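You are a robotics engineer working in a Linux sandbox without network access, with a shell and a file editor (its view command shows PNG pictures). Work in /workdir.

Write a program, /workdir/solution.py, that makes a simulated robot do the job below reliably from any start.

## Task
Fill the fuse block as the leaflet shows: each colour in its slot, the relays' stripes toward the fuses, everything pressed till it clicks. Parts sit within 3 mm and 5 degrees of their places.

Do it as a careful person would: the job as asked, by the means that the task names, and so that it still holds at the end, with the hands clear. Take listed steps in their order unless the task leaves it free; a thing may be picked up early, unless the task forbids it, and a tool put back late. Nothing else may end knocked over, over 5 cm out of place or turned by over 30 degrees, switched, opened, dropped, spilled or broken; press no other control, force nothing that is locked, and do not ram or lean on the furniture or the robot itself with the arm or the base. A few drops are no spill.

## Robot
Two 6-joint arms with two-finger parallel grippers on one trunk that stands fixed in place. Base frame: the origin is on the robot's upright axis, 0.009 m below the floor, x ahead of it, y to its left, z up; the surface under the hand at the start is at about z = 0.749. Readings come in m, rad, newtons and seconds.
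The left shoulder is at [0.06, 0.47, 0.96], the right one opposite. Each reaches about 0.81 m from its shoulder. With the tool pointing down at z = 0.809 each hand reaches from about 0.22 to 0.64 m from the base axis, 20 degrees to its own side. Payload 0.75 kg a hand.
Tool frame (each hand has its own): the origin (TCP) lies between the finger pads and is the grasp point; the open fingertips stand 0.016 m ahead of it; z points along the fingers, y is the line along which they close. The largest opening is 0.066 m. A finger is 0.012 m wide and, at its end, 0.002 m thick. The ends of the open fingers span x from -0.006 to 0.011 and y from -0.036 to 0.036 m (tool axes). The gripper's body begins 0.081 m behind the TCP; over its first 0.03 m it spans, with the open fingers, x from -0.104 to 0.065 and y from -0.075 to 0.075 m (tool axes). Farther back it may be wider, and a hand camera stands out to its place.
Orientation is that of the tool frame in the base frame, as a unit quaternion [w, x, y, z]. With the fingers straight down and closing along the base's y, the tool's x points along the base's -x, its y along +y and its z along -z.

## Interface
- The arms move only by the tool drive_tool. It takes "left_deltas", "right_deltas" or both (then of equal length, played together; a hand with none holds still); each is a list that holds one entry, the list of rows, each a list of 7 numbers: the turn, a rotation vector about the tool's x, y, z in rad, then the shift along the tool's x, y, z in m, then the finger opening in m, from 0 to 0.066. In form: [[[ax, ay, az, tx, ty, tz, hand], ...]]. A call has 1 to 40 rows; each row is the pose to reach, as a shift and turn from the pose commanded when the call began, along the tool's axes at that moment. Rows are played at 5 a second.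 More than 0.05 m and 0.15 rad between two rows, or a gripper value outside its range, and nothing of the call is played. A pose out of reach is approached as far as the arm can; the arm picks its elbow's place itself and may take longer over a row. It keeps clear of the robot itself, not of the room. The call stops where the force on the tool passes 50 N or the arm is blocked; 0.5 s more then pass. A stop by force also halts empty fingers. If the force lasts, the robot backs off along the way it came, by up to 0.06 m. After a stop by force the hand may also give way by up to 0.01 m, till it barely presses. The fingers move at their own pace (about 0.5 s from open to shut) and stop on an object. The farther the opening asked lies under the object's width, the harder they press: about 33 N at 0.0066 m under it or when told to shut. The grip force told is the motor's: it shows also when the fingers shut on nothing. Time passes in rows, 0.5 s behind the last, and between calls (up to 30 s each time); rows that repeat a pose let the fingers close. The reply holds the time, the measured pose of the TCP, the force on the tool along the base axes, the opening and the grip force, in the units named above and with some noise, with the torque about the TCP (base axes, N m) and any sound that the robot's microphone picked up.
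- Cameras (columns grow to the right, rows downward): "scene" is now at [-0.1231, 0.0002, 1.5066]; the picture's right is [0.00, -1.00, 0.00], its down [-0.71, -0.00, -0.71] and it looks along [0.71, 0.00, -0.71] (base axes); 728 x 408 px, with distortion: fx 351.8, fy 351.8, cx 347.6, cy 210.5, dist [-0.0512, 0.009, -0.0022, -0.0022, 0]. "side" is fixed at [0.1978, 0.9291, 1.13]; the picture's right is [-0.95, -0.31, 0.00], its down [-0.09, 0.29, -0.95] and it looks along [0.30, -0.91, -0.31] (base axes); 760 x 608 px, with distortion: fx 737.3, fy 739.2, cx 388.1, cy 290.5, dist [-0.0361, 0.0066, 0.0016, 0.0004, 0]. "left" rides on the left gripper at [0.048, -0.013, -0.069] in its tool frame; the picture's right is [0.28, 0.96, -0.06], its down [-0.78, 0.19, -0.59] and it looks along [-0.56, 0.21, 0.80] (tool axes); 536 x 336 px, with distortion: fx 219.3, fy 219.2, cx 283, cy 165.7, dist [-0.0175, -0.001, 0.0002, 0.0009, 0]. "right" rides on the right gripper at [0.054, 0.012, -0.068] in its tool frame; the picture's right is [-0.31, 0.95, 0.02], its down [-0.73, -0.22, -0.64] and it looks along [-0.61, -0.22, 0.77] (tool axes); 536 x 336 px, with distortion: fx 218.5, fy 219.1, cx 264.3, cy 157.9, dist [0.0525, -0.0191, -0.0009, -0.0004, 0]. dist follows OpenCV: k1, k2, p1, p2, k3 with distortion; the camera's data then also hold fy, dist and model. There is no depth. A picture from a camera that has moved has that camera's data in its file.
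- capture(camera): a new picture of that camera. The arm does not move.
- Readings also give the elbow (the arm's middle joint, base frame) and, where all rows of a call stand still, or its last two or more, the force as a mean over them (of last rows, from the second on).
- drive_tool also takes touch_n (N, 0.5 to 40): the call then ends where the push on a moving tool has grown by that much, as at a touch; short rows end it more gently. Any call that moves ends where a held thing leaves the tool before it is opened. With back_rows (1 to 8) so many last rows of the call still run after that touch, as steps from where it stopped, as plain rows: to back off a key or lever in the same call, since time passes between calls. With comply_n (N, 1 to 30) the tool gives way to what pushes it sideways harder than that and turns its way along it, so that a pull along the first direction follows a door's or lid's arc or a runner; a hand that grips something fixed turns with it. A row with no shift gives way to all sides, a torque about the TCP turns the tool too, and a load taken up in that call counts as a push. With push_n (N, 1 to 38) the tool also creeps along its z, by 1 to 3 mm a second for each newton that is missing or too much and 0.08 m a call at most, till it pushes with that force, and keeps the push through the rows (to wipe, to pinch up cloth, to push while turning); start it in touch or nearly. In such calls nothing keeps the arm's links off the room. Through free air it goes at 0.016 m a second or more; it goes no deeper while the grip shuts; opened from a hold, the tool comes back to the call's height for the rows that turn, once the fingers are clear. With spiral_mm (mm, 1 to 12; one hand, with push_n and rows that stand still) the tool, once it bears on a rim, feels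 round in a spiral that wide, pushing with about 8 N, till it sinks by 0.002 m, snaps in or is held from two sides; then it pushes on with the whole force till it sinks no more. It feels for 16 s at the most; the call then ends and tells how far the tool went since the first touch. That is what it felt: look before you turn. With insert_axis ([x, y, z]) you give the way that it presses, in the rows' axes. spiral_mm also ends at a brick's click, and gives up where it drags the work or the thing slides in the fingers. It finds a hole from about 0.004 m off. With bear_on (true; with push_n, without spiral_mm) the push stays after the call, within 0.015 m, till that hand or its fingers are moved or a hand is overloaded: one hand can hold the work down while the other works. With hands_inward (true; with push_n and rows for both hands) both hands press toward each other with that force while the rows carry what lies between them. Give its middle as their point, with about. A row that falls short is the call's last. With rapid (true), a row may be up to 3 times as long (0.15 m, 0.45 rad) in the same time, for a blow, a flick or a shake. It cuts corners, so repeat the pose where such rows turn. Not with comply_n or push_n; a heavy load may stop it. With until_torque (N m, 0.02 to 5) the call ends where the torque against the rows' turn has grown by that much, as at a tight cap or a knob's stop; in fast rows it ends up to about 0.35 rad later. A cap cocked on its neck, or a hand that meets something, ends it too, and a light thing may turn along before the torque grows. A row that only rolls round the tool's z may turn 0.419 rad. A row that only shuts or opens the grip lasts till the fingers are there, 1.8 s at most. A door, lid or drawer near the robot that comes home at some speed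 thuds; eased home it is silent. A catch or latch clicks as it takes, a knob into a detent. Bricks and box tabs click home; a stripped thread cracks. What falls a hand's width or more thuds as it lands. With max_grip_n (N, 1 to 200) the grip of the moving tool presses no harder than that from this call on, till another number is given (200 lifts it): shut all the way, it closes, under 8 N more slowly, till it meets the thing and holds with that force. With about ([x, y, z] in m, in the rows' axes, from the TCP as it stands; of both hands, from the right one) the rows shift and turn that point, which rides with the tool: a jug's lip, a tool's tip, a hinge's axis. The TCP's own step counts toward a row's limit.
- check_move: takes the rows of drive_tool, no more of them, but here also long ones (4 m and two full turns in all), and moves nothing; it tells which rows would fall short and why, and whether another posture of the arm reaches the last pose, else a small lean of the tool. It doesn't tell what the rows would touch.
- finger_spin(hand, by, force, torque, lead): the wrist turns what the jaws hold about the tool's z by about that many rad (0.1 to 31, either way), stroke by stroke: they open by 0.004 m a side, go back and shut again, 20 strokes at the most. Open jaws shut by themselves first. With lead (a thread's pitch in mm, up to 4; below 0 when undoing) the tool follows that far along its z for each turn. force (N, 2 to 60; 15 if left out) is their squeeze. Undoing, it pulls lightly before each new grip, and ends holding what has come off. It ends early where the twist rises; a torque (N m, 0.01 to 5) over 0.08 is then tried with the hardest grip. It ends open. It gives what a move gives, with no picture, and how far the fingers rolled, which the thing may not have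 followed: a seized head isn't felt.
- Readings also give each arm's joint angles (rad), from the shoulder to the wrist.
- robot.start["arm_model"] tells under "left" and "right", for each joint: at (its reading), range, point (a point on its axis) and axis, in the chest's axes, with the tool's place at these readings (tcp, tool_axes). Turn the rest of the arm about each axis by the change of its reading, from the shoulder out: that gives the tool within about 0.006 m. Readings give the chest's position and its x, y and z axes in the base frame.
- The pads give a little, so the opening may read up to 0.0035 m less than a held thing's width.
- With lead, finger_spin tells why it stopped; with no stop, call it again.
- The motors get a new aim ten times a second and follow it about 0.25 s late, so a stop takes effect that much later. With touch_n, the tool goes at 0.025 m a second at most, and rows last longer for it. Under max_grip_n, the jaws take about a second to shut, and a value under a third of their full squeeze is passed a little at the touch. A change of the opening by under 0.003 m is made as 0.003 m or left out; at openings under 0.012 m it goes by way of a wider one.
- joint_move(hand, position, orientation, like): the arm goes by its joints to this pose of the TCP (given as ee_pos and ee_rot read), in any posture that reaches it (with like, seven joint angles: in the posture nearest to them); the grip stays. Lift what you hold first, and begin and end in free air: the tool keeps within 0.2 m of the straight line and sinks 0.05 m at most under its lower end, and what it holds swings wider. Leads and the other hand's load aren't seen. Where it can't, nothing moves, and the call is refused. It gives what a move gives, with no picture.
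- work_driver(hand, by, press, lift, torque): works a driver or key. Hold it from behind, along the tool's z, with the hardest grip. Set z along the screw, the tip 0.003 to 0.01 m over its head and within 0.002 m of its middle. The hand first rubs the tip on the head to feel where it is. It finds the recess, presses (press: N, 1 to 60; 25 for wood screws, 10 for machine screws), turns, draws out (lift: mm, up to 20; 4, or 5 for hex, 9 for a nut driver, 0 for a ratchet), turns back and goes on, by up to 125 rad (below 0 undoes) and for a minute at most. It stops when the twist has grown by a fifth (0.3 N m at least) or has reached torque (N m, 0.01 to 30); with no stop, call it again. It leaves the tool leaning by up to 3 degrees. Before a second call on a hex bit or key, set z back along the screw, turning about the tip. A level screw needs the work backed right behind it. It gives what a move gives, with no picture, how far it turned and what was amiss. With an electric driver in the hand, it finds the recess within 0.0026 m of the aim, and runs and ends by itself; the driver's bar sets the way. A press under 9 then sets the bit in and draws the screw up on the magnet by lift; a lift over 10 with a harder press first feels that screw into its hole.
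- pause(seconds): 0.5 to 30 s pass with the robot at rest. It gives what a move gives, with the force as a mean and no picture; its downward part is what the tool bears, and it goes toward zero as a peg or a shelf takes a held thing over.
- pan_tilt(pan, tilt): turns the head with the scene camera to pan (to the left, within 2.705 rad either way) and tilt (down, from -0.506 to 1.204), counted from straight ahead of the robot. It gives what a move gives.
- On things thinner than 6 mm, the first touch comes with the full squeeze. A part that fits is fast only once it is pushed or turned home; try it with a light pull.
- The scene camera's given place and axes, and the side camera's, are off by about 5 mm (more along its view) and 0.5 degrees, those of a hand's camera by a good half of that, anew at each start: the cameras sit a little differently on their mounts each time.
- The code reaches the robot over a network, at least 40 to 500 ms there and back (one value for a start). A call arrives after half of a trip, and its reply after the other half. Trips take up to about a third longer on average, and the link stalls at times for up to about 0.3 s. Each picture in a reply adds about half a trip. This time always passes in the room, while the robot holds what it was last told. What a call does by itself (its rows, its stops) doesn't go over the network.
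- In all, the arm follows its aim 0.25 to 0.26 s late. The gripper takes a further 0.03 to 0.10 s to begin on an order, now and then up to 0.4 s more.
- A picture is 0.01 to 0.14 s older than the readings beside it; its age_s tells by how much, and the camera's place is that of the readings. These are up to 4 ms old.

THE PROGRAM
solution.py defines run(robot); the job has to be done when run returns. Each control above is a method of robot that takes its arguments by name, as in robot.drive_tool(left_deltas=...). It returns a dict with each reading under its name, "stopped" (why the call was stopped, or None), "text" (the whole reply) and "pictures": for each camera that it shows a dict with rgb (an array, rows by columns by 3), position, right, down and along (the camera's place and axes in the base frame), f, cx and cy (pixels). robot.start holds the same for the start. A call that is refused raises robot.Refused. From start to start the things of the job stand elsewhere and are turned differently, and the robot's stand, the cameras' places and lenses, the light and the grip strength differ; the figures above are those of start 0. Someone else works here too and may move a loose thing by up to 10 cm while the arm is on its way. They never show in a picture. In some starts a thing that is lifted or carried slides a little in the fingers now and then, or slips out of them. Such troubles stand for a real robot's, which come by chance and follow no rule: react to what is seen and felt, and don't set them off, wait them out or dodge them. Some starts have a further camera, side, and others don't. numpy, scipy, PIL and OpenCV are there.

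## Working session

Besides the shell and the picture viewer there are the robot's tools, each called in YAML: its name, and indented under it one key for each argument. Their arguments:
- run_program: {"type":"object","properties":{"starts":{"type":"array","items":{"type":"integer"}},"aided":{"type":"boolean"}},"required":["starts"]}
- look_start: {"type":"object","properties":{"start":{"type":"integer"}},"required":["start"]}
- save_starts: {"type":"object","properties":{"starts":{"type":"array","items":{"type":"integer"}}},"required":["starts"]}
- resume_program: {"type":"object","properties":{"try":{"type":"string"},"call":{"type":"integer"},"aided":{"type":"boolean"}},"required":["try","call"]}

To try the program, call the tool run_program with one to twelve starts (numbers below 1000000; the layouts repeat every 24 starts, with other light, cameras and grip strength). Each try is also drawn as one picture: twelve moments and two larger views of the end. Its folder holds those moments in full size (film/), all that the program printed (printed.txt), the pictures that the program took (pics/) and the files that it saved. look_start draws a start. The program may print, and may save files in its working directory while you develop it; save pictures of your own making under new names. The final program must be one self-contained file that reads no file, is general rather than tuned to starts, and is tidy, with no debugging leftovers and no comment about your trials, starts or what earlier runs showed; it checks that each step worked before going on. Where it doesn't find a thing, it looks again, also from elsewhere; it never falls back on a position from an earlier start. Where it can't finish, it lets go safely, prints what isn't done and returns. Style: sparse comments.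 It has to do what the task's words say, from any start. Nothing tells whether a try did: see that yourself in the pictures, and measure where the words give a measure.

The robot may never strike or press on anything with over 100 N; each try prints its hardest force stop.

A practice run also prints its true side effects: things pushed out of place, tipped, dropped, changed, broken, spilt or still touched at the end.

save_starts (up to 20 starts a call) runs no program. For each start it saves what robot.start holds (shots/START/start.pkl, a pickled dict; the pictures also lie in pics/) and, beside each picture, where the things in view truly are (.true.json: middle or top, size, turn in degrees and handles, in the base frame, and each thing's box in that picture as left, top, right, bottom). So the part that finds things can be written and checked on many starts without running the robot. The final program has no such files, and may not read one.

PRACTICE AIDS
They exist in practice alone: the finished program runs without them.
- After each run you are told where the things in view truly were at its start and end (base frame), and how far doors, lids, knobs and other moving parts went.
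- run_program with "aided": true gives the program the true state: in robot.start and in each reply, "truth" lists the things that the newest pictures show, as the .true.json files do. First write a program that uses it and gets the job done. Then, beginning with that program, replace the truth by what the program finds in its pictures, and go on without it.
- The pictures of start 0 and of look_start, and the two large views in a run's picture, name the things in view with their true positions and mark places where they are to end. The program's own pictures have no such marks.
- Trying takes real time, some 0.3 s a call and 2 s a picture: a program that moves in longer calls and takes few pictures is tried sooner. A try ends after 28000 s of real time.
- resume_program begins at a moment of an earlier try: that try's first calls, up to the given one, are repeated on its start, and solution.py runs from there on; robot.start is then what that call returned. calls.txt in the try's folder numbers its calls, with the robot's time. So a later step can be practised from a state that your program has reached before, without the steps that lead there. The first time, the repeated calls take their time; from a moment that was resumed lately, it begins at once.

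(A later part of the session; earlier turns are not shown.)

```bash
cd /workdir && ls && wc -l src/* && cat mk.sh ed.py && cat src/10_geometry.py src/15_shapes.py
```

```text
__pycache__
cache
e1.py
e2.py
e3.py
ed.py
fv.py
lib.py
lib0.py
mk.sh
mont.py
o1.txt
obs.pkl
obs2.pkl
old
pics
runs
shots
sm.py
solution.py
src
st.py
start0
state0.py
t1.py
t10.py
t11.py
t12.py
t13.py
t14.py
t15.py
t16.py
t17.py
t18.py
t19.py
t2.py
t20.py
t21.py
t22.py
t23.py
t24.py
t25.py
t26.py
t27.py
t28.py
t29.py
t3.py
t4.py
t5.py
t6.py
t7.py
t8.py
t9.py
tv.py
v
x1.py
x2.py
xh.py
  211 src/10_geometry.py
  154 src/15_shapes.py
  256 src/20_arm.py
  124 src/30_block.py
  255 src/40_rig.py
   28 src/50_trays.py
  259 src/55_parts.py
   49 src/58_leaflet.py
  150 src/60_plan.py
  167 src/70_hold.py
  163 src/80_job.py
   74 src/dbg.py
 1890 total
#!/bin/bash
# usage: mk.sh LIMIT [run call]
cd /workdir; cat src/[1-9]*.py src/dbg.py > solution.py
echo "LIMIT=${1:-999}; RESUME=$([ -n "$2" ] && echo "('$2',$3)" || echo None)" >> solution.py; python3 -m py_compile solution.py
def sub(f,a,b,n=1):
    import glob
    f=glob.glob(f'/workdir/src/{f}_*.py')[0] if isinstance(f,int) else f
    s=open(f).read(); assert a in s,(f,a); open(f,'w').write(s.replace(a,b,n))
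def cut(f,a,b,new):
    import glob
    f=glob.glob(f'/workdir/src/{f}_*.py')[0] if isinstance(f,int) else f
    s=open(f).read(); i=s.index(a); j=s.index(b,i+1) if b else len(s); open(f,'w').write(s[:i]+new+s[j:])
"""Fills the fuse block as its leaflet shows."""
import collections
import copy
import functools
import itertools

import cv2
import numpy as np
from numpy.linalg import inv
from PIL import Image, ImageDraw, ImageFont
from scipy import ndimage
from scipy.optimize import least_squares, linear_sum_assignment
from scipy.spatial import ConvexHull
from scipy.spatial.transform import Rotation

UP = np.array([0., 0., 1.])
DEG = np.pi / 180
MM = 0.001
AREA = np.array([[0.18, -0.66], [0.84, 0.66]])


# ---------------------------------------------------------------- geometry

def spin(axis, angle):
    i, j = (axis + 1) % 3, (axis + 2) % 3
    R = np.zeros(np.shape(angle) + (3, 3))
    R[..., axis, axis] = 1
    R[..., i, i] = R[..., j, j] = np.cos(angle)
    R[..., j, i], R[..., i, j] = np.sin(angle), -np.sin(angle)
    return R


rot_x, rot_y, rot_z = (functools.partial(spin, axis) for axis in range(3))


def rot(vector):
    return cv2.Rodrigues(np.array(vector, float))[0]


def turn_of(R):
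    return Rotation.from_matrix(R).as_rotvec()


def pose(R=np.eye(3), p=(0, 0, 0)):
    T = np.zeros(np.broadcast_shapes(np.shape(R)[:-2], np.shape(p)[:-1]) + (4, 4))
    T[..., :3, :3], T[..., :3, 3], T[..., 3, 3] = R, p, 1
    return T


def nudge(x):
    return pose(rot(x[3:6]), x[:3])


def gap(A, B):
    """The nudge that takes pose A to pose B."""
    D = inv(A) @ B
    return np.r_[D[:3, 3], turn_of(D[:3, :3])]


def shifted(T, by):
    return pose(T[..., :3, :3], T[..., :3, 3] + by)


def apply(T, points):
    offset = T[..., :3, 3] if np.ndim(points) == 1 else T[..., None, :3, 3]
    return np.asarray(points) @ T[..., :3, :3].swapaxes(-1, -2) + offset


def norm(v):
    return np.linalg.norm(v, axis=-1)


def unit(v):
    return v / (norm(v)[..., None] + 1e-12)


def wrap(a):
    return (a + np.pi) % (2 * np.pi) - np.pi


def heading(v):
    return np.arctan2(v[..., 1], v[..., 0])


def ramp(x, low, high):
    return np.clip((x - low) / (high - low), 0, 1)


def grid(*axes):
    return np.stack(np.meshgrid(*axes, indexing="ij"), -1).reshape(-1, len(axes))


def box(centre, half):
    return grid((-1, 1), (-1, 1), (-1, 1)) * half + centre


def jacobian(f, n, step=1e-5):
    f0 = f(np.zeros(n))
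    return f0, np.stack([(f(e) - f0) / step for e in np.eye(n) * step], -1)


class View:
    """A picture with its camera's lens and pose."""
    _rays = {}

    def __init__(self, picture):
        self.rgb = np.ascontiguousarray(picture["rgb"])
        self.size = self.rgb.shape[:2]
        self.f = np.array([picture["f"], picture.get("fy", picture["f"])])
        self.c = np.array([picture["cx"], picture["cy"]]) - 0.5
        self.dist = np.array(picture.get("dist", np.zeros(5)), float)
        u, _, v = np.linalg.svd(np.array([picture["right"], picture["down"], picture["along"]]).T)
        self.given = pose(u @ v, picture["position"])
        self.T = self.given
        self.hidden = np.zeros(self.size, np.uint8)
        self.grey, self.paints = np.full(3, 128.), None

    def project(self, points, T=None):
        T = self.T if T is None else T
        c = (np.asarray(points) - T[:3, 3]) @ T[:3, :3]
        z = np.maximum(c[..., 2], 2e-3)
        x, y = c[..., 0] / z, c[..., 1] / z
        k1, k2, p1, p2 = self.dist[:4]
        r = np.minimum(x * x + y * y, 3.5)
        xs, ys = np.clip(x, -2, 2), np.clip(y, -2, 2)
        g = 1 + k1 * r + k2 * r * r
        return np.stack([x * g + 2 * p1 * xs * ys + p2 * (r + 2 * xs * xs),
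                         y * g + p1 * (r + 2 * ys * ys) + 2 * p2 * xs * ys], -1) * self.f + self.c

    def ray(self, pixels):
        """Directions in the camera's axes."""
        n = (np.asarray(pixels, float) - self.c) / self.f
        n = cv2.undistortPointsIter(n.reshape(-1, 1, 2), np.eye(3), self.dist, None, None,
                                    (3, 20, 1e-8)).reshape(n.shape)
        return np.concatenate([n, np.ones(n.shape[:-1] + (1,))], -1)

    def fine_rays(self):
        key = (*self.f, *self.c)
        if key not in self._rays:
            v, u = (np.mgrid[:2 * self.size[0], :2 * self.size[1]] - 0.5) / 2
            self._rays[key] = self.ray(np.stack([u, v], -1)).astype(np.float32)
        return self._rays[key]

    def at_height(self, pixels, z):
        d = self.ray(pixels) @ self.T[:3, :3].T
        return self.T[:3, 3] + d * ((z - self.T[2, 3]) / d[..., 2:])

    def cover(self, mask, points, T=None, value=1):
        """Paints the outline of a convex body."""
        T = self.T if T is None else T
        if ((points - T[:3, 3]) @ T[:3, 2]).max() > 0.005:
            hull = cv2.convexHull(np.clip(self.project(points, T), -3e4, 3e4).astype(np.float32))
            cv2.fillConvexPoly(mask, np.round(hull * 8).astype(np.int32), value, shift=3)

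    def shows(self, pixels):
        return sample(self.hidden, pixels, 1, cv2.INTER_NEAREST) == 0

    def depth(self, points):
        return (points - self.T[:3, 3]) @ self.T[:3, 2]

    def placed(self, T):
        view = copy.copy(self)
        view.T = T
        return view

    def around(self, point, half=0.05):
        """The part of the picture round a point."""
        reach = 1.3 * half * self.f[0] / max(self.depth(point), 0.04)
        (u0, v0), (u1, v1) = np.clip(np.clip(self.project(point), 0, self.size[::-1]) + [[-reach], [reach]], 0, None).astype(int)
        view = copy.copy(self)
        view.rgb, view.hidden, view.paints = (image[v0:v1, u0:u1].copy() for image in (self.rgb, self.hidden, self.paints))
        view.size, view.c = view.rgb.shape[:2], self.c - [u0, v0]
        for name in ("hsv", "lab", "edges"):
            vars(view).pop(name, None)
        return view

    def hsv(self):
        """Hue (degrees), saturation and brightness, all against the block's grey."""
        balanced = cv2.GaussianBlur(self.rgb.astype(np.float32), (0, 0), 0.7) / self.grey
        return cv2.cvtColor(np.minimum(balanced, 255 / self.grey.max()).astype(np.float32), cv2.COLOR_RGB2HSV)

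    def lab(self):
        soft = cv2.GaussianBlur(self.rgb.astype(np.float32) / 255, (0, 0), 0.6)
        return cv2.cvtColor(soft, cv2.COLOR_RGB2Lab)

    def edges(self):
        """How near each pixel is to an edge, for each of eight directions."""
        gx, gy = (cv2.Sobel(self.lab, cv2.CV_32F, *d, scale=1 / 8) for d in ((1, 0), (0, 1)))
        angles = np.arange(8, dtype=np.float32) * np.pi / 8
        slopes = [norm(gx * np.cos(a) + gy * np.sin(a)) for a in angles]
        maps = []
        for i, (a, s) in enumerate(zip(angles, slopes)):
            near = [cv2.warpAffine(s, np.float32([[1, 0, k * np.cos(a)], [0, 1, k * np.sin(a)]]), self.size[::-1])
                    for k in (-1, 1, -3, 3)]
            crest = (s >= near[0]) & (s >= near[1]) & (s > 2 * slopes[i - 4]) & (self.hidden == 0)
            strength = ramp(s - np.minimum(near[2], near[3]), 0.7, 3) * crest
            maps.append(np.minimum(1, 3.8 * cv2.GaussianBlur(strength, (0, 0), 1.5)))
        return (np.where(self.hidden, 0.3, maps) * 255).astype(np.uint8)


def sample(image, pixels, outside=None, mode=cv2.INTER_LINEAR):
    pixels = np.asarray(pixels, np.float32)
    flat = pixels.reshape(-1, 2)
    n = len(flat)
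    rows = np.pad(flat, ((0, -n % 256), (0, 0))).reshape(-1, 256, 2)
    border = cv2.BORDER_REPLICATE if outside is None else cv2.BORDER_CONSTANT
    out = cv2.remap(image, rows, None, mode, borderMode=border, borderValue=outside or 0)
    return out.reshape((-1,) + image.shape[2:])[:n].reshape(pixels.shape[:-1] + image.shape[2:])


# ---------------------------------------------------------------- fitting shapes to pictures

class Shape:
    """Convex solids, as points along their edges; the first solid may hide the others."""

    def __init__(self, solids, spacing):
        self.solids = solids
        self.corners = np.concatenate(solids)
        self.planes = np.unique(ConvexHull(solids[0]).equations.round(6), axis=0)
        rows = []
        for k, corners in enumerate(solids):
            hull = ConvexHull(corners)
            for f, g in ((f, g) for f, others in enumerate(hull.neighbors) for g in others if f < g):
                normals = hull.equations[[f, g], :3]
                if normals[0] @ normals[1] < 0.9999:
                    a, b = corners[np.intersect1d(hull.simplices[f], hull.simplices[g])]
                    n = round(norm(b - a) / spacing)
                    rows += [(a + (b - a) * (i + 0.5) / n, unit(b - a), normals, k) for i in range(n)]
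        self.points, self.along, self.normals, self.solid = (np.array(column) for column in zip(*rows))
        self.sharp = (self.normals[:, 0] * self.normals[:, 1]).sum(1) < 0.8

    def weights(self, eye):
        """How well each edge point shows from these places in the shape's frame."""
        sight = unit(eye[..., None, :] - self.points)
        facing = np.einsum("...ni,nji->...nj", sight, self.normals)
        least = facing.min(-1)
        weight = np.where(least <= 0, facing.max(-1) > 0, 0.4 * self.sharp * ramp(least, 0.15, 0.4) * (self.solid == 0))
        rest = self.solid > 0
        speed = sight[..., rest, :] @ self.planes[:, :3].T + 1e-12
        time = -(self.points[rest] @ self.planes[:, :3].T + self.planes[:, 3] - 0.0003) / speed
        enter, leave = np.where(speed < 0, time, 0).max(-1, initial=0), np.where(speed > 0, time, 9).min(-1, initial=9)
        weight[..., rest] *= enter > leave
        return weight

    def boxes(self, T):
        return [(T @ pose(p=(s.max(0) + s.min(0)) / 2), np.ptp(s, axis=0) / 2) for s in self.solids]


def slab(x, y, z):
    """A box from its limits in millimetres; a single number stands for limits to both sides."""
    return grid(*((-a, a) if np.isscalar(a) else a for a in (x, y, z))) * MM


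def drum(radius, z, sides=24):
    a, z = grid(np.arange(sides) * 2 * np.pi / sides, z).T
    return np.c_[radius * np.cos(a), radius * np.sin(a), z] * MM


def in_sight(points, eye, boxes):
    clear = np.ones(np.broadcast_shapes(np.shape(points), np.shape(eye))[:-1], bool)
    for T, half in boxes:
        a = (points - T[:3, 3]) @ T[:3, :3]
        d = (eye - points) @ T[:3, :3] + 1e-12
        near, far = (-np.sign(d) * half - a) / d, (np.sign(d) * half - a) / d
        clear &= np.maximum(near.max(-1), 0.002 / norm(d)) > np.minimum(far.min(-1), 1)
    return clear


def outline(shape, view, T):
    """The edge points' pixels, normals and weights in a picture."""
    pixels = view.project(apply(T, shape.points))
    along = view.project(apply(T, shape.points + shape.along * MM)) - pixels
    length = norm(along) * view.depth(T[..., None, :3, 3]) / view.f[0] / MM
    return pixels, unit(along[..., ::-1] * [1, -1]), shape.weights(apply(inv(T), view.T[:3, 3])) * np.clip(length, 0, 1)


def rate(shape, views, poses, shifts=np.zeros((1, 3))):
    """How much of the outline lies near edges, for each pose and each small shift of it."""
    total = 0
    for view in views:
        pixels, normals, weight = outline(shape, view, poses)
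        keep = np.arange(len(poses))[:, None], np.argsort(-weight, 1)[:, :max(1, (weight > 0.2).sum(1).max())]
        pixels, normals, weight = pixels[keep].astype(np.float32), normals[keep], weight[keep].astype(np.float32)
        centre = poses[:, None, :3, 3]
        moves = (view.project(centre + shifts) - view.project(centre) + 0.5).astype(np.float32)
        h, w = view.size
        u, v = (np.clip(pixels[:, None, :, i] + moves[:, :, None, i], 0, n - 1).astype(np.int32) for i, n in enumerate((w, h)))
        layer = np.round(heading(normals) * 8 / np.pi).astype(np.int32) % 8
        near = view.edges.ravel()[(layer[:, None] * h + v) * w + u]
        total = total + (near @ weight[..., None])[..., 0] / (weight.sum(1, keepdims=True) + 1)
    return total / 255 / len(views)


def find_edges(view, pixels, normals, reach):
    """How far along its normal each point's edge lies, and how clear it is."""
    steps = np.arange(-reach - 3, reach + 3.1, 0.5)
    across = pixels[:, None] + normals[:, None] * steps[:, None]
    aside = normals[:, None, ::-1] * [1, -1]
    colour = sample(view.lab, np.array([across - aside, across, across + aside])).mean(0)
    slope = norm(colour[:, 2:] - colour[:, :-2])
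    left, s, right = slope[:, 4:-6], slope[:, 5:-5], slope[:, 6:-4]
    height = (s - np.minimum(slope[:, :-10], slope[:, 10:])) * (s >= left) * (s >= right)
    steps = steps[6:-6]
    best = np.arange(len(pixels)), (np.sqrt(np.clip(height, 0, 12)) * np.exp(-0.7 * (steps / reach) ** 2)).argmax(1)
    between = (right - left)[best] / np.maximum((2 * s - left - right)[best], 1e-3) / 4
    return steps[best[1]] + np.clip(between, -0.25, 0.25), ramp(height[best], 0.6, 2.5)


def refine(shape, views, T, spread, prior=None, boxes=(), reaches=(4, 3, 2, 2), play=0.0007):
    """Pulls a pose onto the edges in the pictures; returns it with the share of its outline that was found."""
    prior = T if prior is None else prior
    slips = np.zeros((len(views), 2))
    scales = np.array([v.f[0] / max(v.depth(T[:3, 3]), 0.02) for v in views])
    stiffness = np.r_[spread, np.repeat(play * scales, 2)] ** -2.0
    clear = [in_sight(apply(T, shape.points), v.T[:3, 3], boxes) for v in views]
    for reach in reaches:
        A = np.diag(stiffness)
        b = stiffness * np.r_[prior[:3, 3] - T[:3, 3], turn_of(prior[:3, :3] @ T[:3, :3].T), -slips.ravel()]
        found, total = 0, 3
        for k, view in enumerate(views):
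            pixels, normals, weight = outline(shape, view, T)
            use = (weight > 0.1) & clear[k] & view.shows(pixels)
            if not use.any():
                continue
            normals, weight, points = normals[use], weight[use], apply(T, shape.points[use])
            miss, strength = find_edges(view, pixels[use] + slips[k], normals, reach)
            c = (points - view.T[:3, 3]) @ view.T[:3, :3]
            pull = np.c_[normals, -(normals * c[:, :2]).sum(1) / c[:, 2]] @ view.T[:3, :3].T * view.f[0] / c[:, 2:]
            J = np.zeros((len(points), len(b)))
            J[:, :6], J[:, 6 + 2 * k:8 + 2 * k] = np.c_[pull, np.cross(points - T[:3, 3], pull)], normals
            trust = weight * strength / (1 + (miss / (0.35 * reach)) ** 2) / 0.5 ** 2
            A, b = A + J.T * trust @ J, b + J.T @ (trust * miss)
            found, total = found + weight * strength @ np.exp(-0.5 * miss ** 2), total + weight.sum()
        x = np.linalg.solve(A, b)
        T, slips = pose(rot(x[3:6]) @ T[:3, :3], T[:3, 3] + x[:3]), slips + x[6:].reshape(-1, 2)
    return T, found / total


def find_pattern(image, pattern, turns):
    """Where and at which turn a pattern correlates best with an image: score, pixel, turn."""
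    n = int(norm(np.array(pattern.shape))) | 1
    image = cv2.copyMakeBorder(image, *[n // 2] * 4, cv2.BORDER_CONSTANT)
    centre = (np.array(pattern.shape[::-1]) - 1) / 2
    results = []
    for turn in turns:
        R = rot_z(turn)[:2, :2]
        turned = cv2.warpAffine(pattern, np.c_[R, n // 2 - R @ centre], (n, n))
        _, score, _, pixel = cv2.minMaxLoc(cv2.matchTemplate(image, turned, cv2.TM_CCORR))
        results.append((score, pixel, turn))
    return max(results)


def ground_points(z, step):
    xs, ys = (np.arange(a, b, step) for a, b in AREA.T)
    return grid([z], ys, xs)[:, ::-1].reshape(len(ys), len(xs), 3)


def ground_plan(view, image, z, step):
    """An image of a view, redrawn on a level over the work area, and where that is seen."""
    points = ground_points(z, step)
    pixels = view.project(points)
    return sample(image, pixels), view.shows(pixels) & (view.depth(points) > 0.02)
```

```bash
cd /workdir && cat src/20_arm.py
```

```text
# ---------------------------------------------------------------- the arms

UPPER_ARM, FOREARM, HAND = np.hypot(0.3, 0.05955), 0.3, 0.1997
ELBOW_BEND = np.arctan2(0.05955, 0.3)
TOOL_AXES = np.array([[0, 0, 1.], [0, 1, 0], [-1, 0, 0]])
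JOINTS = [0, 1, 3, 4, 5, 6]
TICK = 2 * np.pi / 4096
OPEN = 0.066
# Spread of an arm's unknown errors: joint zeros, camera mount, base, elbow axis, wrist axis.
ARM_SPREAD = np.r_[[0.014] * 3, [0.04] * 3, [0.003] * 3, [0.005] * 3,
                   [0.0025] * 3, [0.003] * 2, [0.002] * 4]
STIFFNESS = np.array([150, 215, 236, 65, 70, 30])
PAD_MIDDLE = np.array([0, 0, 0.011])
SAG = np.array([0, 2.0, 2.0, 8, 7, 0]) * 1e-3
STICK = np.array([5, 4.9, 5.5, 4.5, 3.8, 5.5]) * 1e-3
STICK_PER_LOAD = np.array([0, 0.9, 0.9, 0, 0, 0]) * 1e-3
# A finger's sections: z, least and most x, inner and outer y.
FINGER = np.array([(16, -5, 6, 0, 1), (-23, -17, 19, 3, 21), (-45, -26, 27, 4, 28), (-81, -24, 24, 5, 28)]) * MM


def finger_points(depths, across=2):
    sections = np.array([np.interp(depths, FINGER[::-1, 0], column) for column in FINGER[::-1].T]).T
    return np.concatenate([grid(np.linspace(a, b, across), (c, d), [z]) for z, a, b, c, d in sections])


FINGER_BALLS = np.r_[np.insert(finger_points(np.arange(16, -9, -4) * MM, 3), 3, 0, 1),
                     np.insert(finger_points(np.array([-15, -23, -33, -45, -60]) * MM, 4), 3, 0.002, 1)]
HAND_BALLS = np.r_[grid((-17, 8), np.linspace(-66, 66, 9), [-91], [15]), grid([-101], (-18, 0, 18), [-97], [5]),
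                   grid([-109], (-18, 18), [-117], [5]), grid((-85, -50, -12), [0], [-118], [25]),
                   [(30, 0, -88, 12), (0, 0, -160, 40)]] * MM + [0, 0, 0, 0.004]


class Trouble(Exception):
    """A step did not work."""


class Arm:
    """Kinematics and motion; makes up for the joints' sag and friction."""

    def __init__(self, robot, name):
        self.robot, self.name = robot, name
        self.side = -1 if name == "left" else 1
        model = robot.start["arm_model"][name]
        self.shoulder = np.array(model["point"][1]) + robot.start["chest position"]
        self.low, self.high = np.array(model["range"])[JOINTS].T
        self.error = np.zeros(len(ARM_SPREAD))
        self.way, self.trim = np.zeros(6), np.zeros(6)
        self.grip, self.parked, self.clicked = OPEN, False, False
        self.read(robot.start)
        self.aim, self.in_step = self.q, False
        self.mount = inv(self.nominal(self.q)) @ View(robot.start["pictures"][name]).given

    def chain(self, q, error=np.zeros(len(ARM_SPREAD))):
        """The joints' points and axes, and the tool's pose."""
        s, o, q = self.side, self.shoulder + error[12:15], np.moveaxis(q + error[:6], -1, 0)
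        base = rot([*error[15:17], 0]) @ rot_z(s * q[0])
        elbow = o + (base @ rot_y(q[1] + ELBOW_BEND))[..., 2] * UPPER_ARM * (1 + error[19])
        fore = base @ rot_y(q[1] + q[2] - np.pi / 2) @ rot_z(error[17])
        wrist = elbow + fore[..., 0] * FOREARM * (1 + error[20])
        rolled = fore @ rot_x(s * q[3]) @ rot_z(error[18])
        hand = rolled @ rot_y(q[4]) @ rot_x(s * q[5])
        axes = s * UP, base[..., 1], base[..., 1], s * fore[..., 0], rolled[..., 1], s * hand[..., 0]
        return (o, o, elbow, wrist, wrist, wrist), axes, pose(hand @ TOOL_AXES, wrist + hand[..., 0] * HAND)

    def nominal(self, q):
        return self.chain(q)[2]

    def tool(self, q=None, error=None):
        return self.chain(self.q if q is None else q, self.error if error is None else error)[2]

    def eye(self, error=None):
        """The camera's pose in the tool frame."""
        return self.mount @ nudge((self.error if error is None else error)[6:12])

    def rates(self, q, point=None):
        """Speed of a point on the tool, and the tool's spin, for each joint."""
        points, axes, tool = map(np.array, self.chain(q))
        return np.r_[np.cross(axes, (tool[:3, 3] if point is None else point) - points).T, axes.T]

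    def load(self, q):
        """Gravity's torque on the joints."""
        p, axes, tool = map(np.array, self.chain(q))
        torque = np.zeros(6)
        for mass, centre, n in ((1.156, p[1] + 0.68 * (p[2] - p[1]), 2), (1.42, p[2] + 0.6 * (p[3] - p[2]), 3),
                                (0.8, p[3] + 0.095 * tool[:3, 2] - 0.019 * tool[:3, 0], 6)):
            lever = centre - p[:n]
            torque[:n] += 9.81 * mass * (lever[:, 0] * axes[:n, 1] - lever[:, 1] * axes[:n, 0])
        return torque

    def _inverse(self, T):
        w = T[..., :3, 3] - T[..., :3, 2] * HAND - self.shoulder
        a, b = UPPER_ARM, FOREARM
        d = np.clip(norm(w), 0.05, a + b - 1e-6)
        q1 = np.arctan2(norm(w[..., :2]), w[..., 2]) - np.arccos((a * a + d * d - b * b) / (2 * a * d)) - ELBOW_BEND
        q2 = np.pi - np.arccos((a * a + b * b - d * d) / (2 * a * b)) + ELBOW_BEND
        M = rot_y(np.pi / 2 - q1 - q2) @ rot_z(-heading(w)) @ T[..., :3, :3] @ TOOL_AXES.T
        return np.stack([self.side * heading(w), q1, q2, self.side * np.arctan2(M[..., 1, 0], -M[..., 2, 0]),
                         np.arccos(np.clip(M[..., 0, 0], -1, 1)), self.side * np.arctan2(M[..., 0, 1], M[..., 0, 2])], -1)

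    def slack(self, q):
        """How far a posture is from the joints' ends, a straight elbow and a straight wrist (rad)."""
        ends = np.minimum(q - self.low, self.high - q).min(-1)
        return np.minimum(ends, np.minimum((q[..., 2] - ELBOW_BEND - 0.1) / 4, (q[..., 4] - 0.1) / 2))

    def solve(self, T, rounds=2):
        """The joint readings at which the tool truly is at T; they have no slack if it can't get there."""
        aim = shifted(T, -self.error[12:15])
        for _ in range(rounds):
            aim = aim @ inv(self.tool(self._inverse(aim) - self.error[:6])) @ T
        return self._inverse(aim) - self.error[:6]

    def lean_to_reach(self, T):
        """Poses turned about the pads just so far that the wrist comes within reach, and by how much."""
        point = apply(T, PAD_MIDDLE)
        back, home = T[:, :3, 3] - T[:, :3, 2] * HAND - point, self.shoulder + self.error[12:15] - point
        axis, angle = unit(np.cross(back, home)), np.zeros(len(T))
        for _ in range(5):
            wrist = back * np.cos(angle)[:, None] + np.cross(axis, back) * np.sin(angle)[:, None]
            bend = np.clip(np.arccos(unit(wrist - home)[:, 2]) - ELBOW_BEND - self.high[1] - self.error[1] + 0.025, 0.14, 1)
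            reach = UPPER_ARM * np.cos(bend) + np.sqrt(FOREARM ** 2 - (UPPER_ARM * np.sin(bend)) ** 2)
            allowed = (norm(back) ** 2 + norm(home) ** 2 - reach ** 2) / (2 * norm(back) * norm(home))
            angle = np.maximum(0, np.arccos((unit(back) * unit(home)).sum(1)) - np.arccos(np.clip(allowed, -1, 1)))
        R = Rotation.from_rotvec(axis * angle[:, None]).as_matrix() @ T[:, :3, :3]
        return pose(R, point - R @ PAD_MIDDLE), angle

    def strength(self, q):
        """How hard it can push down before the shoulder's command meets the joint's end (N)."""
        return (self.high[1] - q[..., 1]) * STIFFNESS[1] / norm((self.nominal(q)[..., :3, 3] - self.shoulder)[..., :2])

    def body(self, q, opening, held=()):
        """Balls that make up the hand, what it holds and the forearm: centres and radii."""
        points, _, tool = self.chain(q, self.error)
        lens = [[*apply(self.eye(), [0, 0, -0.008]), 0.02]]
        balls = np.r_[FINGER_BALLS, FINGER_BALLS * [1, -1, 1, 1], HAND_BALLS, lens, np.pad(np.reshape(held, (-1, 3)), ((0, 0), (0, 1)))]
        sides = np.pad(np.repeat([0.5, -0.5], len(FINGER_BALLS)), (0, len(balls) - 2 * len(FINGER_BALLS)))
        hand = apply(tool, balls[:, :3]) + np.multiply.outer(opening, sides)[..., None] * tool[..., None, :3, 1]
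        fore = points[3][..., None, :] + (points[2] - points[3])[..., None, :] * np.linspace(0, 0.75, 6)[:, None]
        return np.concatenate([hand, fore], -2), np.r_[balls[:, 3], [0.04] * 6]

    def read(self, reply):
        n = self.name
        q = np.array(reply[n + "_joint angles"])[JOINTS]
        J = self.rates(q)[:3]
        miss = reply[n + "_ee_pos"] - self.nominal(q)[:3, 3]
        self.q = q + J.T @ np.linalg.solve(J @ J.T + 0.05 * np.eye(3), miss)
        self.width = reply[n + "_gripper_width"]

    def command(self, q, way=0):
        """What to ask of the motors so that joints moving this way come to rest at q."""
        load = self.load(q)
        return q + self.trim - SAG * load + way * (STICK + STICK_PER_LOAD * abs(load))

    def restart(self, q):
        """A joint move, after which the commanded posture is known exactly."""
        q = np.clip(self.command(q), self.low + 0.002, self.high - 0.002)
        T = self.nominal(q)
        x, y, z, w = Rotation.from_matrix(T[:3, :3]).as_quat().tolist()
        try:
            self.read(self.robot.joint_move(hand=self.name, position=T[:3, 3].tolist(), orientation=[w, x, y, z],
                                            like=np.insert(q, 2, 0).tolist()))
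        except self.robot.Refused:
            return
        self.aim, self.way, self.in_step = q, np.zeros(6), True

    def send(self, aims, **options):
        """Plays commanded postures; returns the reply."""
        aims = np.clip(aims, self.low + 0.002, self.high - 0.002)
        for i in range(0, len(aims), 40):
            start = self.nominal(self.aim)
            poses = [self.nominal(q) for q in aims[i:i + 40]]
            steps = np.array([gap(a, b) for a, b in zip([start] + poses, poses)])
            if norm(steps[:, :3]).max() > 0.048 or norm(steps[:, 3:]).max() > 0.14:
                options["rapid"] = True
            rows = [np.roll(gap(start, T), 3).tolist() + [float(self.grip)] for T in poses]
            self.reply = self.robot.drive_tool(**{self.name + "_deltas": [rows]}, **options)
            self.read(self.reply)
            self.aim = aims[i:i + 40][-1]
            self.clicked |= any(sound in self.reply["text"] for sound in ("snap", "click"))
            self.in_step &= "out of reach" not in self.reply["text"]
            if self.reply["stopped"] or "now the measured" in self.reply["text"]:
                self.aim, self.in_step = self.q, False
                break
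        return self.reply

    def follow(self, path, push=0.0, **options):
        """Plays postures to be reached, with a downward push on top (N)."""
        aims, q = [], self.q
        for target in path:
            moved = abs(target - q) > 0.55 * TICK
            self.way = np.where(moved, np.sign(target - q), self.way * 0.6)
            q = np.where(moved, target, q)
            aims.append(self.command(target, self.way) - min(push, self.strength(target)) * self.rates(target)[2] / STIFFNESS)
        return self.send(aims, **options)

    def posture(self, T):
        """The joint readings for a pose, leaning it into reach."""
        q = self.solve(self.lean_to_reach(T.reshape(-1, 4, 4))[0].reshape(T.shape))
        if self.slack(q).min() < 0:
            raise Trouble("out of reach")
        return q

    def line(self, T, step=0.012, **options):
        """Moves the tool straight to T."""
        start = self.tool()
        x = gap(start, T)
        n = int(np.ceil(max(norm(x[:3]), norm(x[3:]) * 0.15) / step * 1.5)) + 1
        path = self.posture(np.array([start @ nudge(x * np.sin(np.pi / 2 * (i + 1) / n)) for i in range(n)]))
        if abs(path[-1] - self.q).max() > 2:
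            raise Trouble("the wrist would have to flip")
        return self.follow(path, **options)

    def settle(self, T, tolerance, tries, step=0.012, leeway=0.002):
        """Moves to T and takes out what the joints fall short by; the height may stay off by the leeway."""
        T = self.tool(self.posture(T))
        for _ in range(tries):
            self.line(T, step)
            miss = T[:3, 3] - self.tool()[:3, 3]
            note("    settle", mm(miss))
            miss[2] *= abs(miss[2]) > leeway
            if norm(miss) < tolerance:
                break
            T = shifted(self.tool(), miss * [1, 1, 0.7])
            self.trim = self.trim + 0.3 * np.linalg.pinv(self.rates(self.q)[:3], 0.05) @ np.clip(miss, -0.003, 0.003)

    def relax(self):
        """Takes the push off."""
        self.way = np.zeros(6)
        self.follow([self.q])

    def swing(self, postures, pace=1.0):
        """Moves by the joints through these postures."""
        knots, self.trim = np.array([self.q] + list(postures)), np.zeros(6)
        cost = [max(abs(b - a).max() / 0.3, norm(self.rates(a)[3:] @ (b - a)) / 0.3, norm(self.rates(b)[3:] @ (b - a)) / 0.3,
                    norm(self.rates(a)[:3] @ (b - a)) / 0.07, norm(self.rates(b)[:3] @ (b - a)) / 0.07, 1e-6) / pace
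                for a, b in zip(knots, knots[1:])]
        at = np.r_[0, np.cumsum(cost)]
        n = int(np.ceil(at[-1] + 2))
        speed = np.minimum(1, np.minimum(np.arange(1, n + 1) / 2, (np.arange(n, 0, -1) - 0.7) / 2.5))
        times = np.cumsum(speed) / speed.sum() * at[-1]
        reply = self.follow(np.array([np.interp(times, at, k) for k in knots.T]).T)
        if reply["stopped"]:
            raise Trouble(reply["stopped"])
        if not self.in_step or abs(self.q - knots[-1]).max() > 0.15:
            self.restart(knots[-1])

    def jaws(self, opening, **options):
        self.grip = opening
        return self.send([self.aim], **options)


def tool_turn(direction, tilt, camera_on_top=True):
    """Fingers leaning from straight down toward a direction."""
    flip = np.diag([1., -1, -1]) if camera_on_top else np.diag([-1., 1, -1])
    return rot_z(direction) @ rot_y(-tilt) @ flip
```

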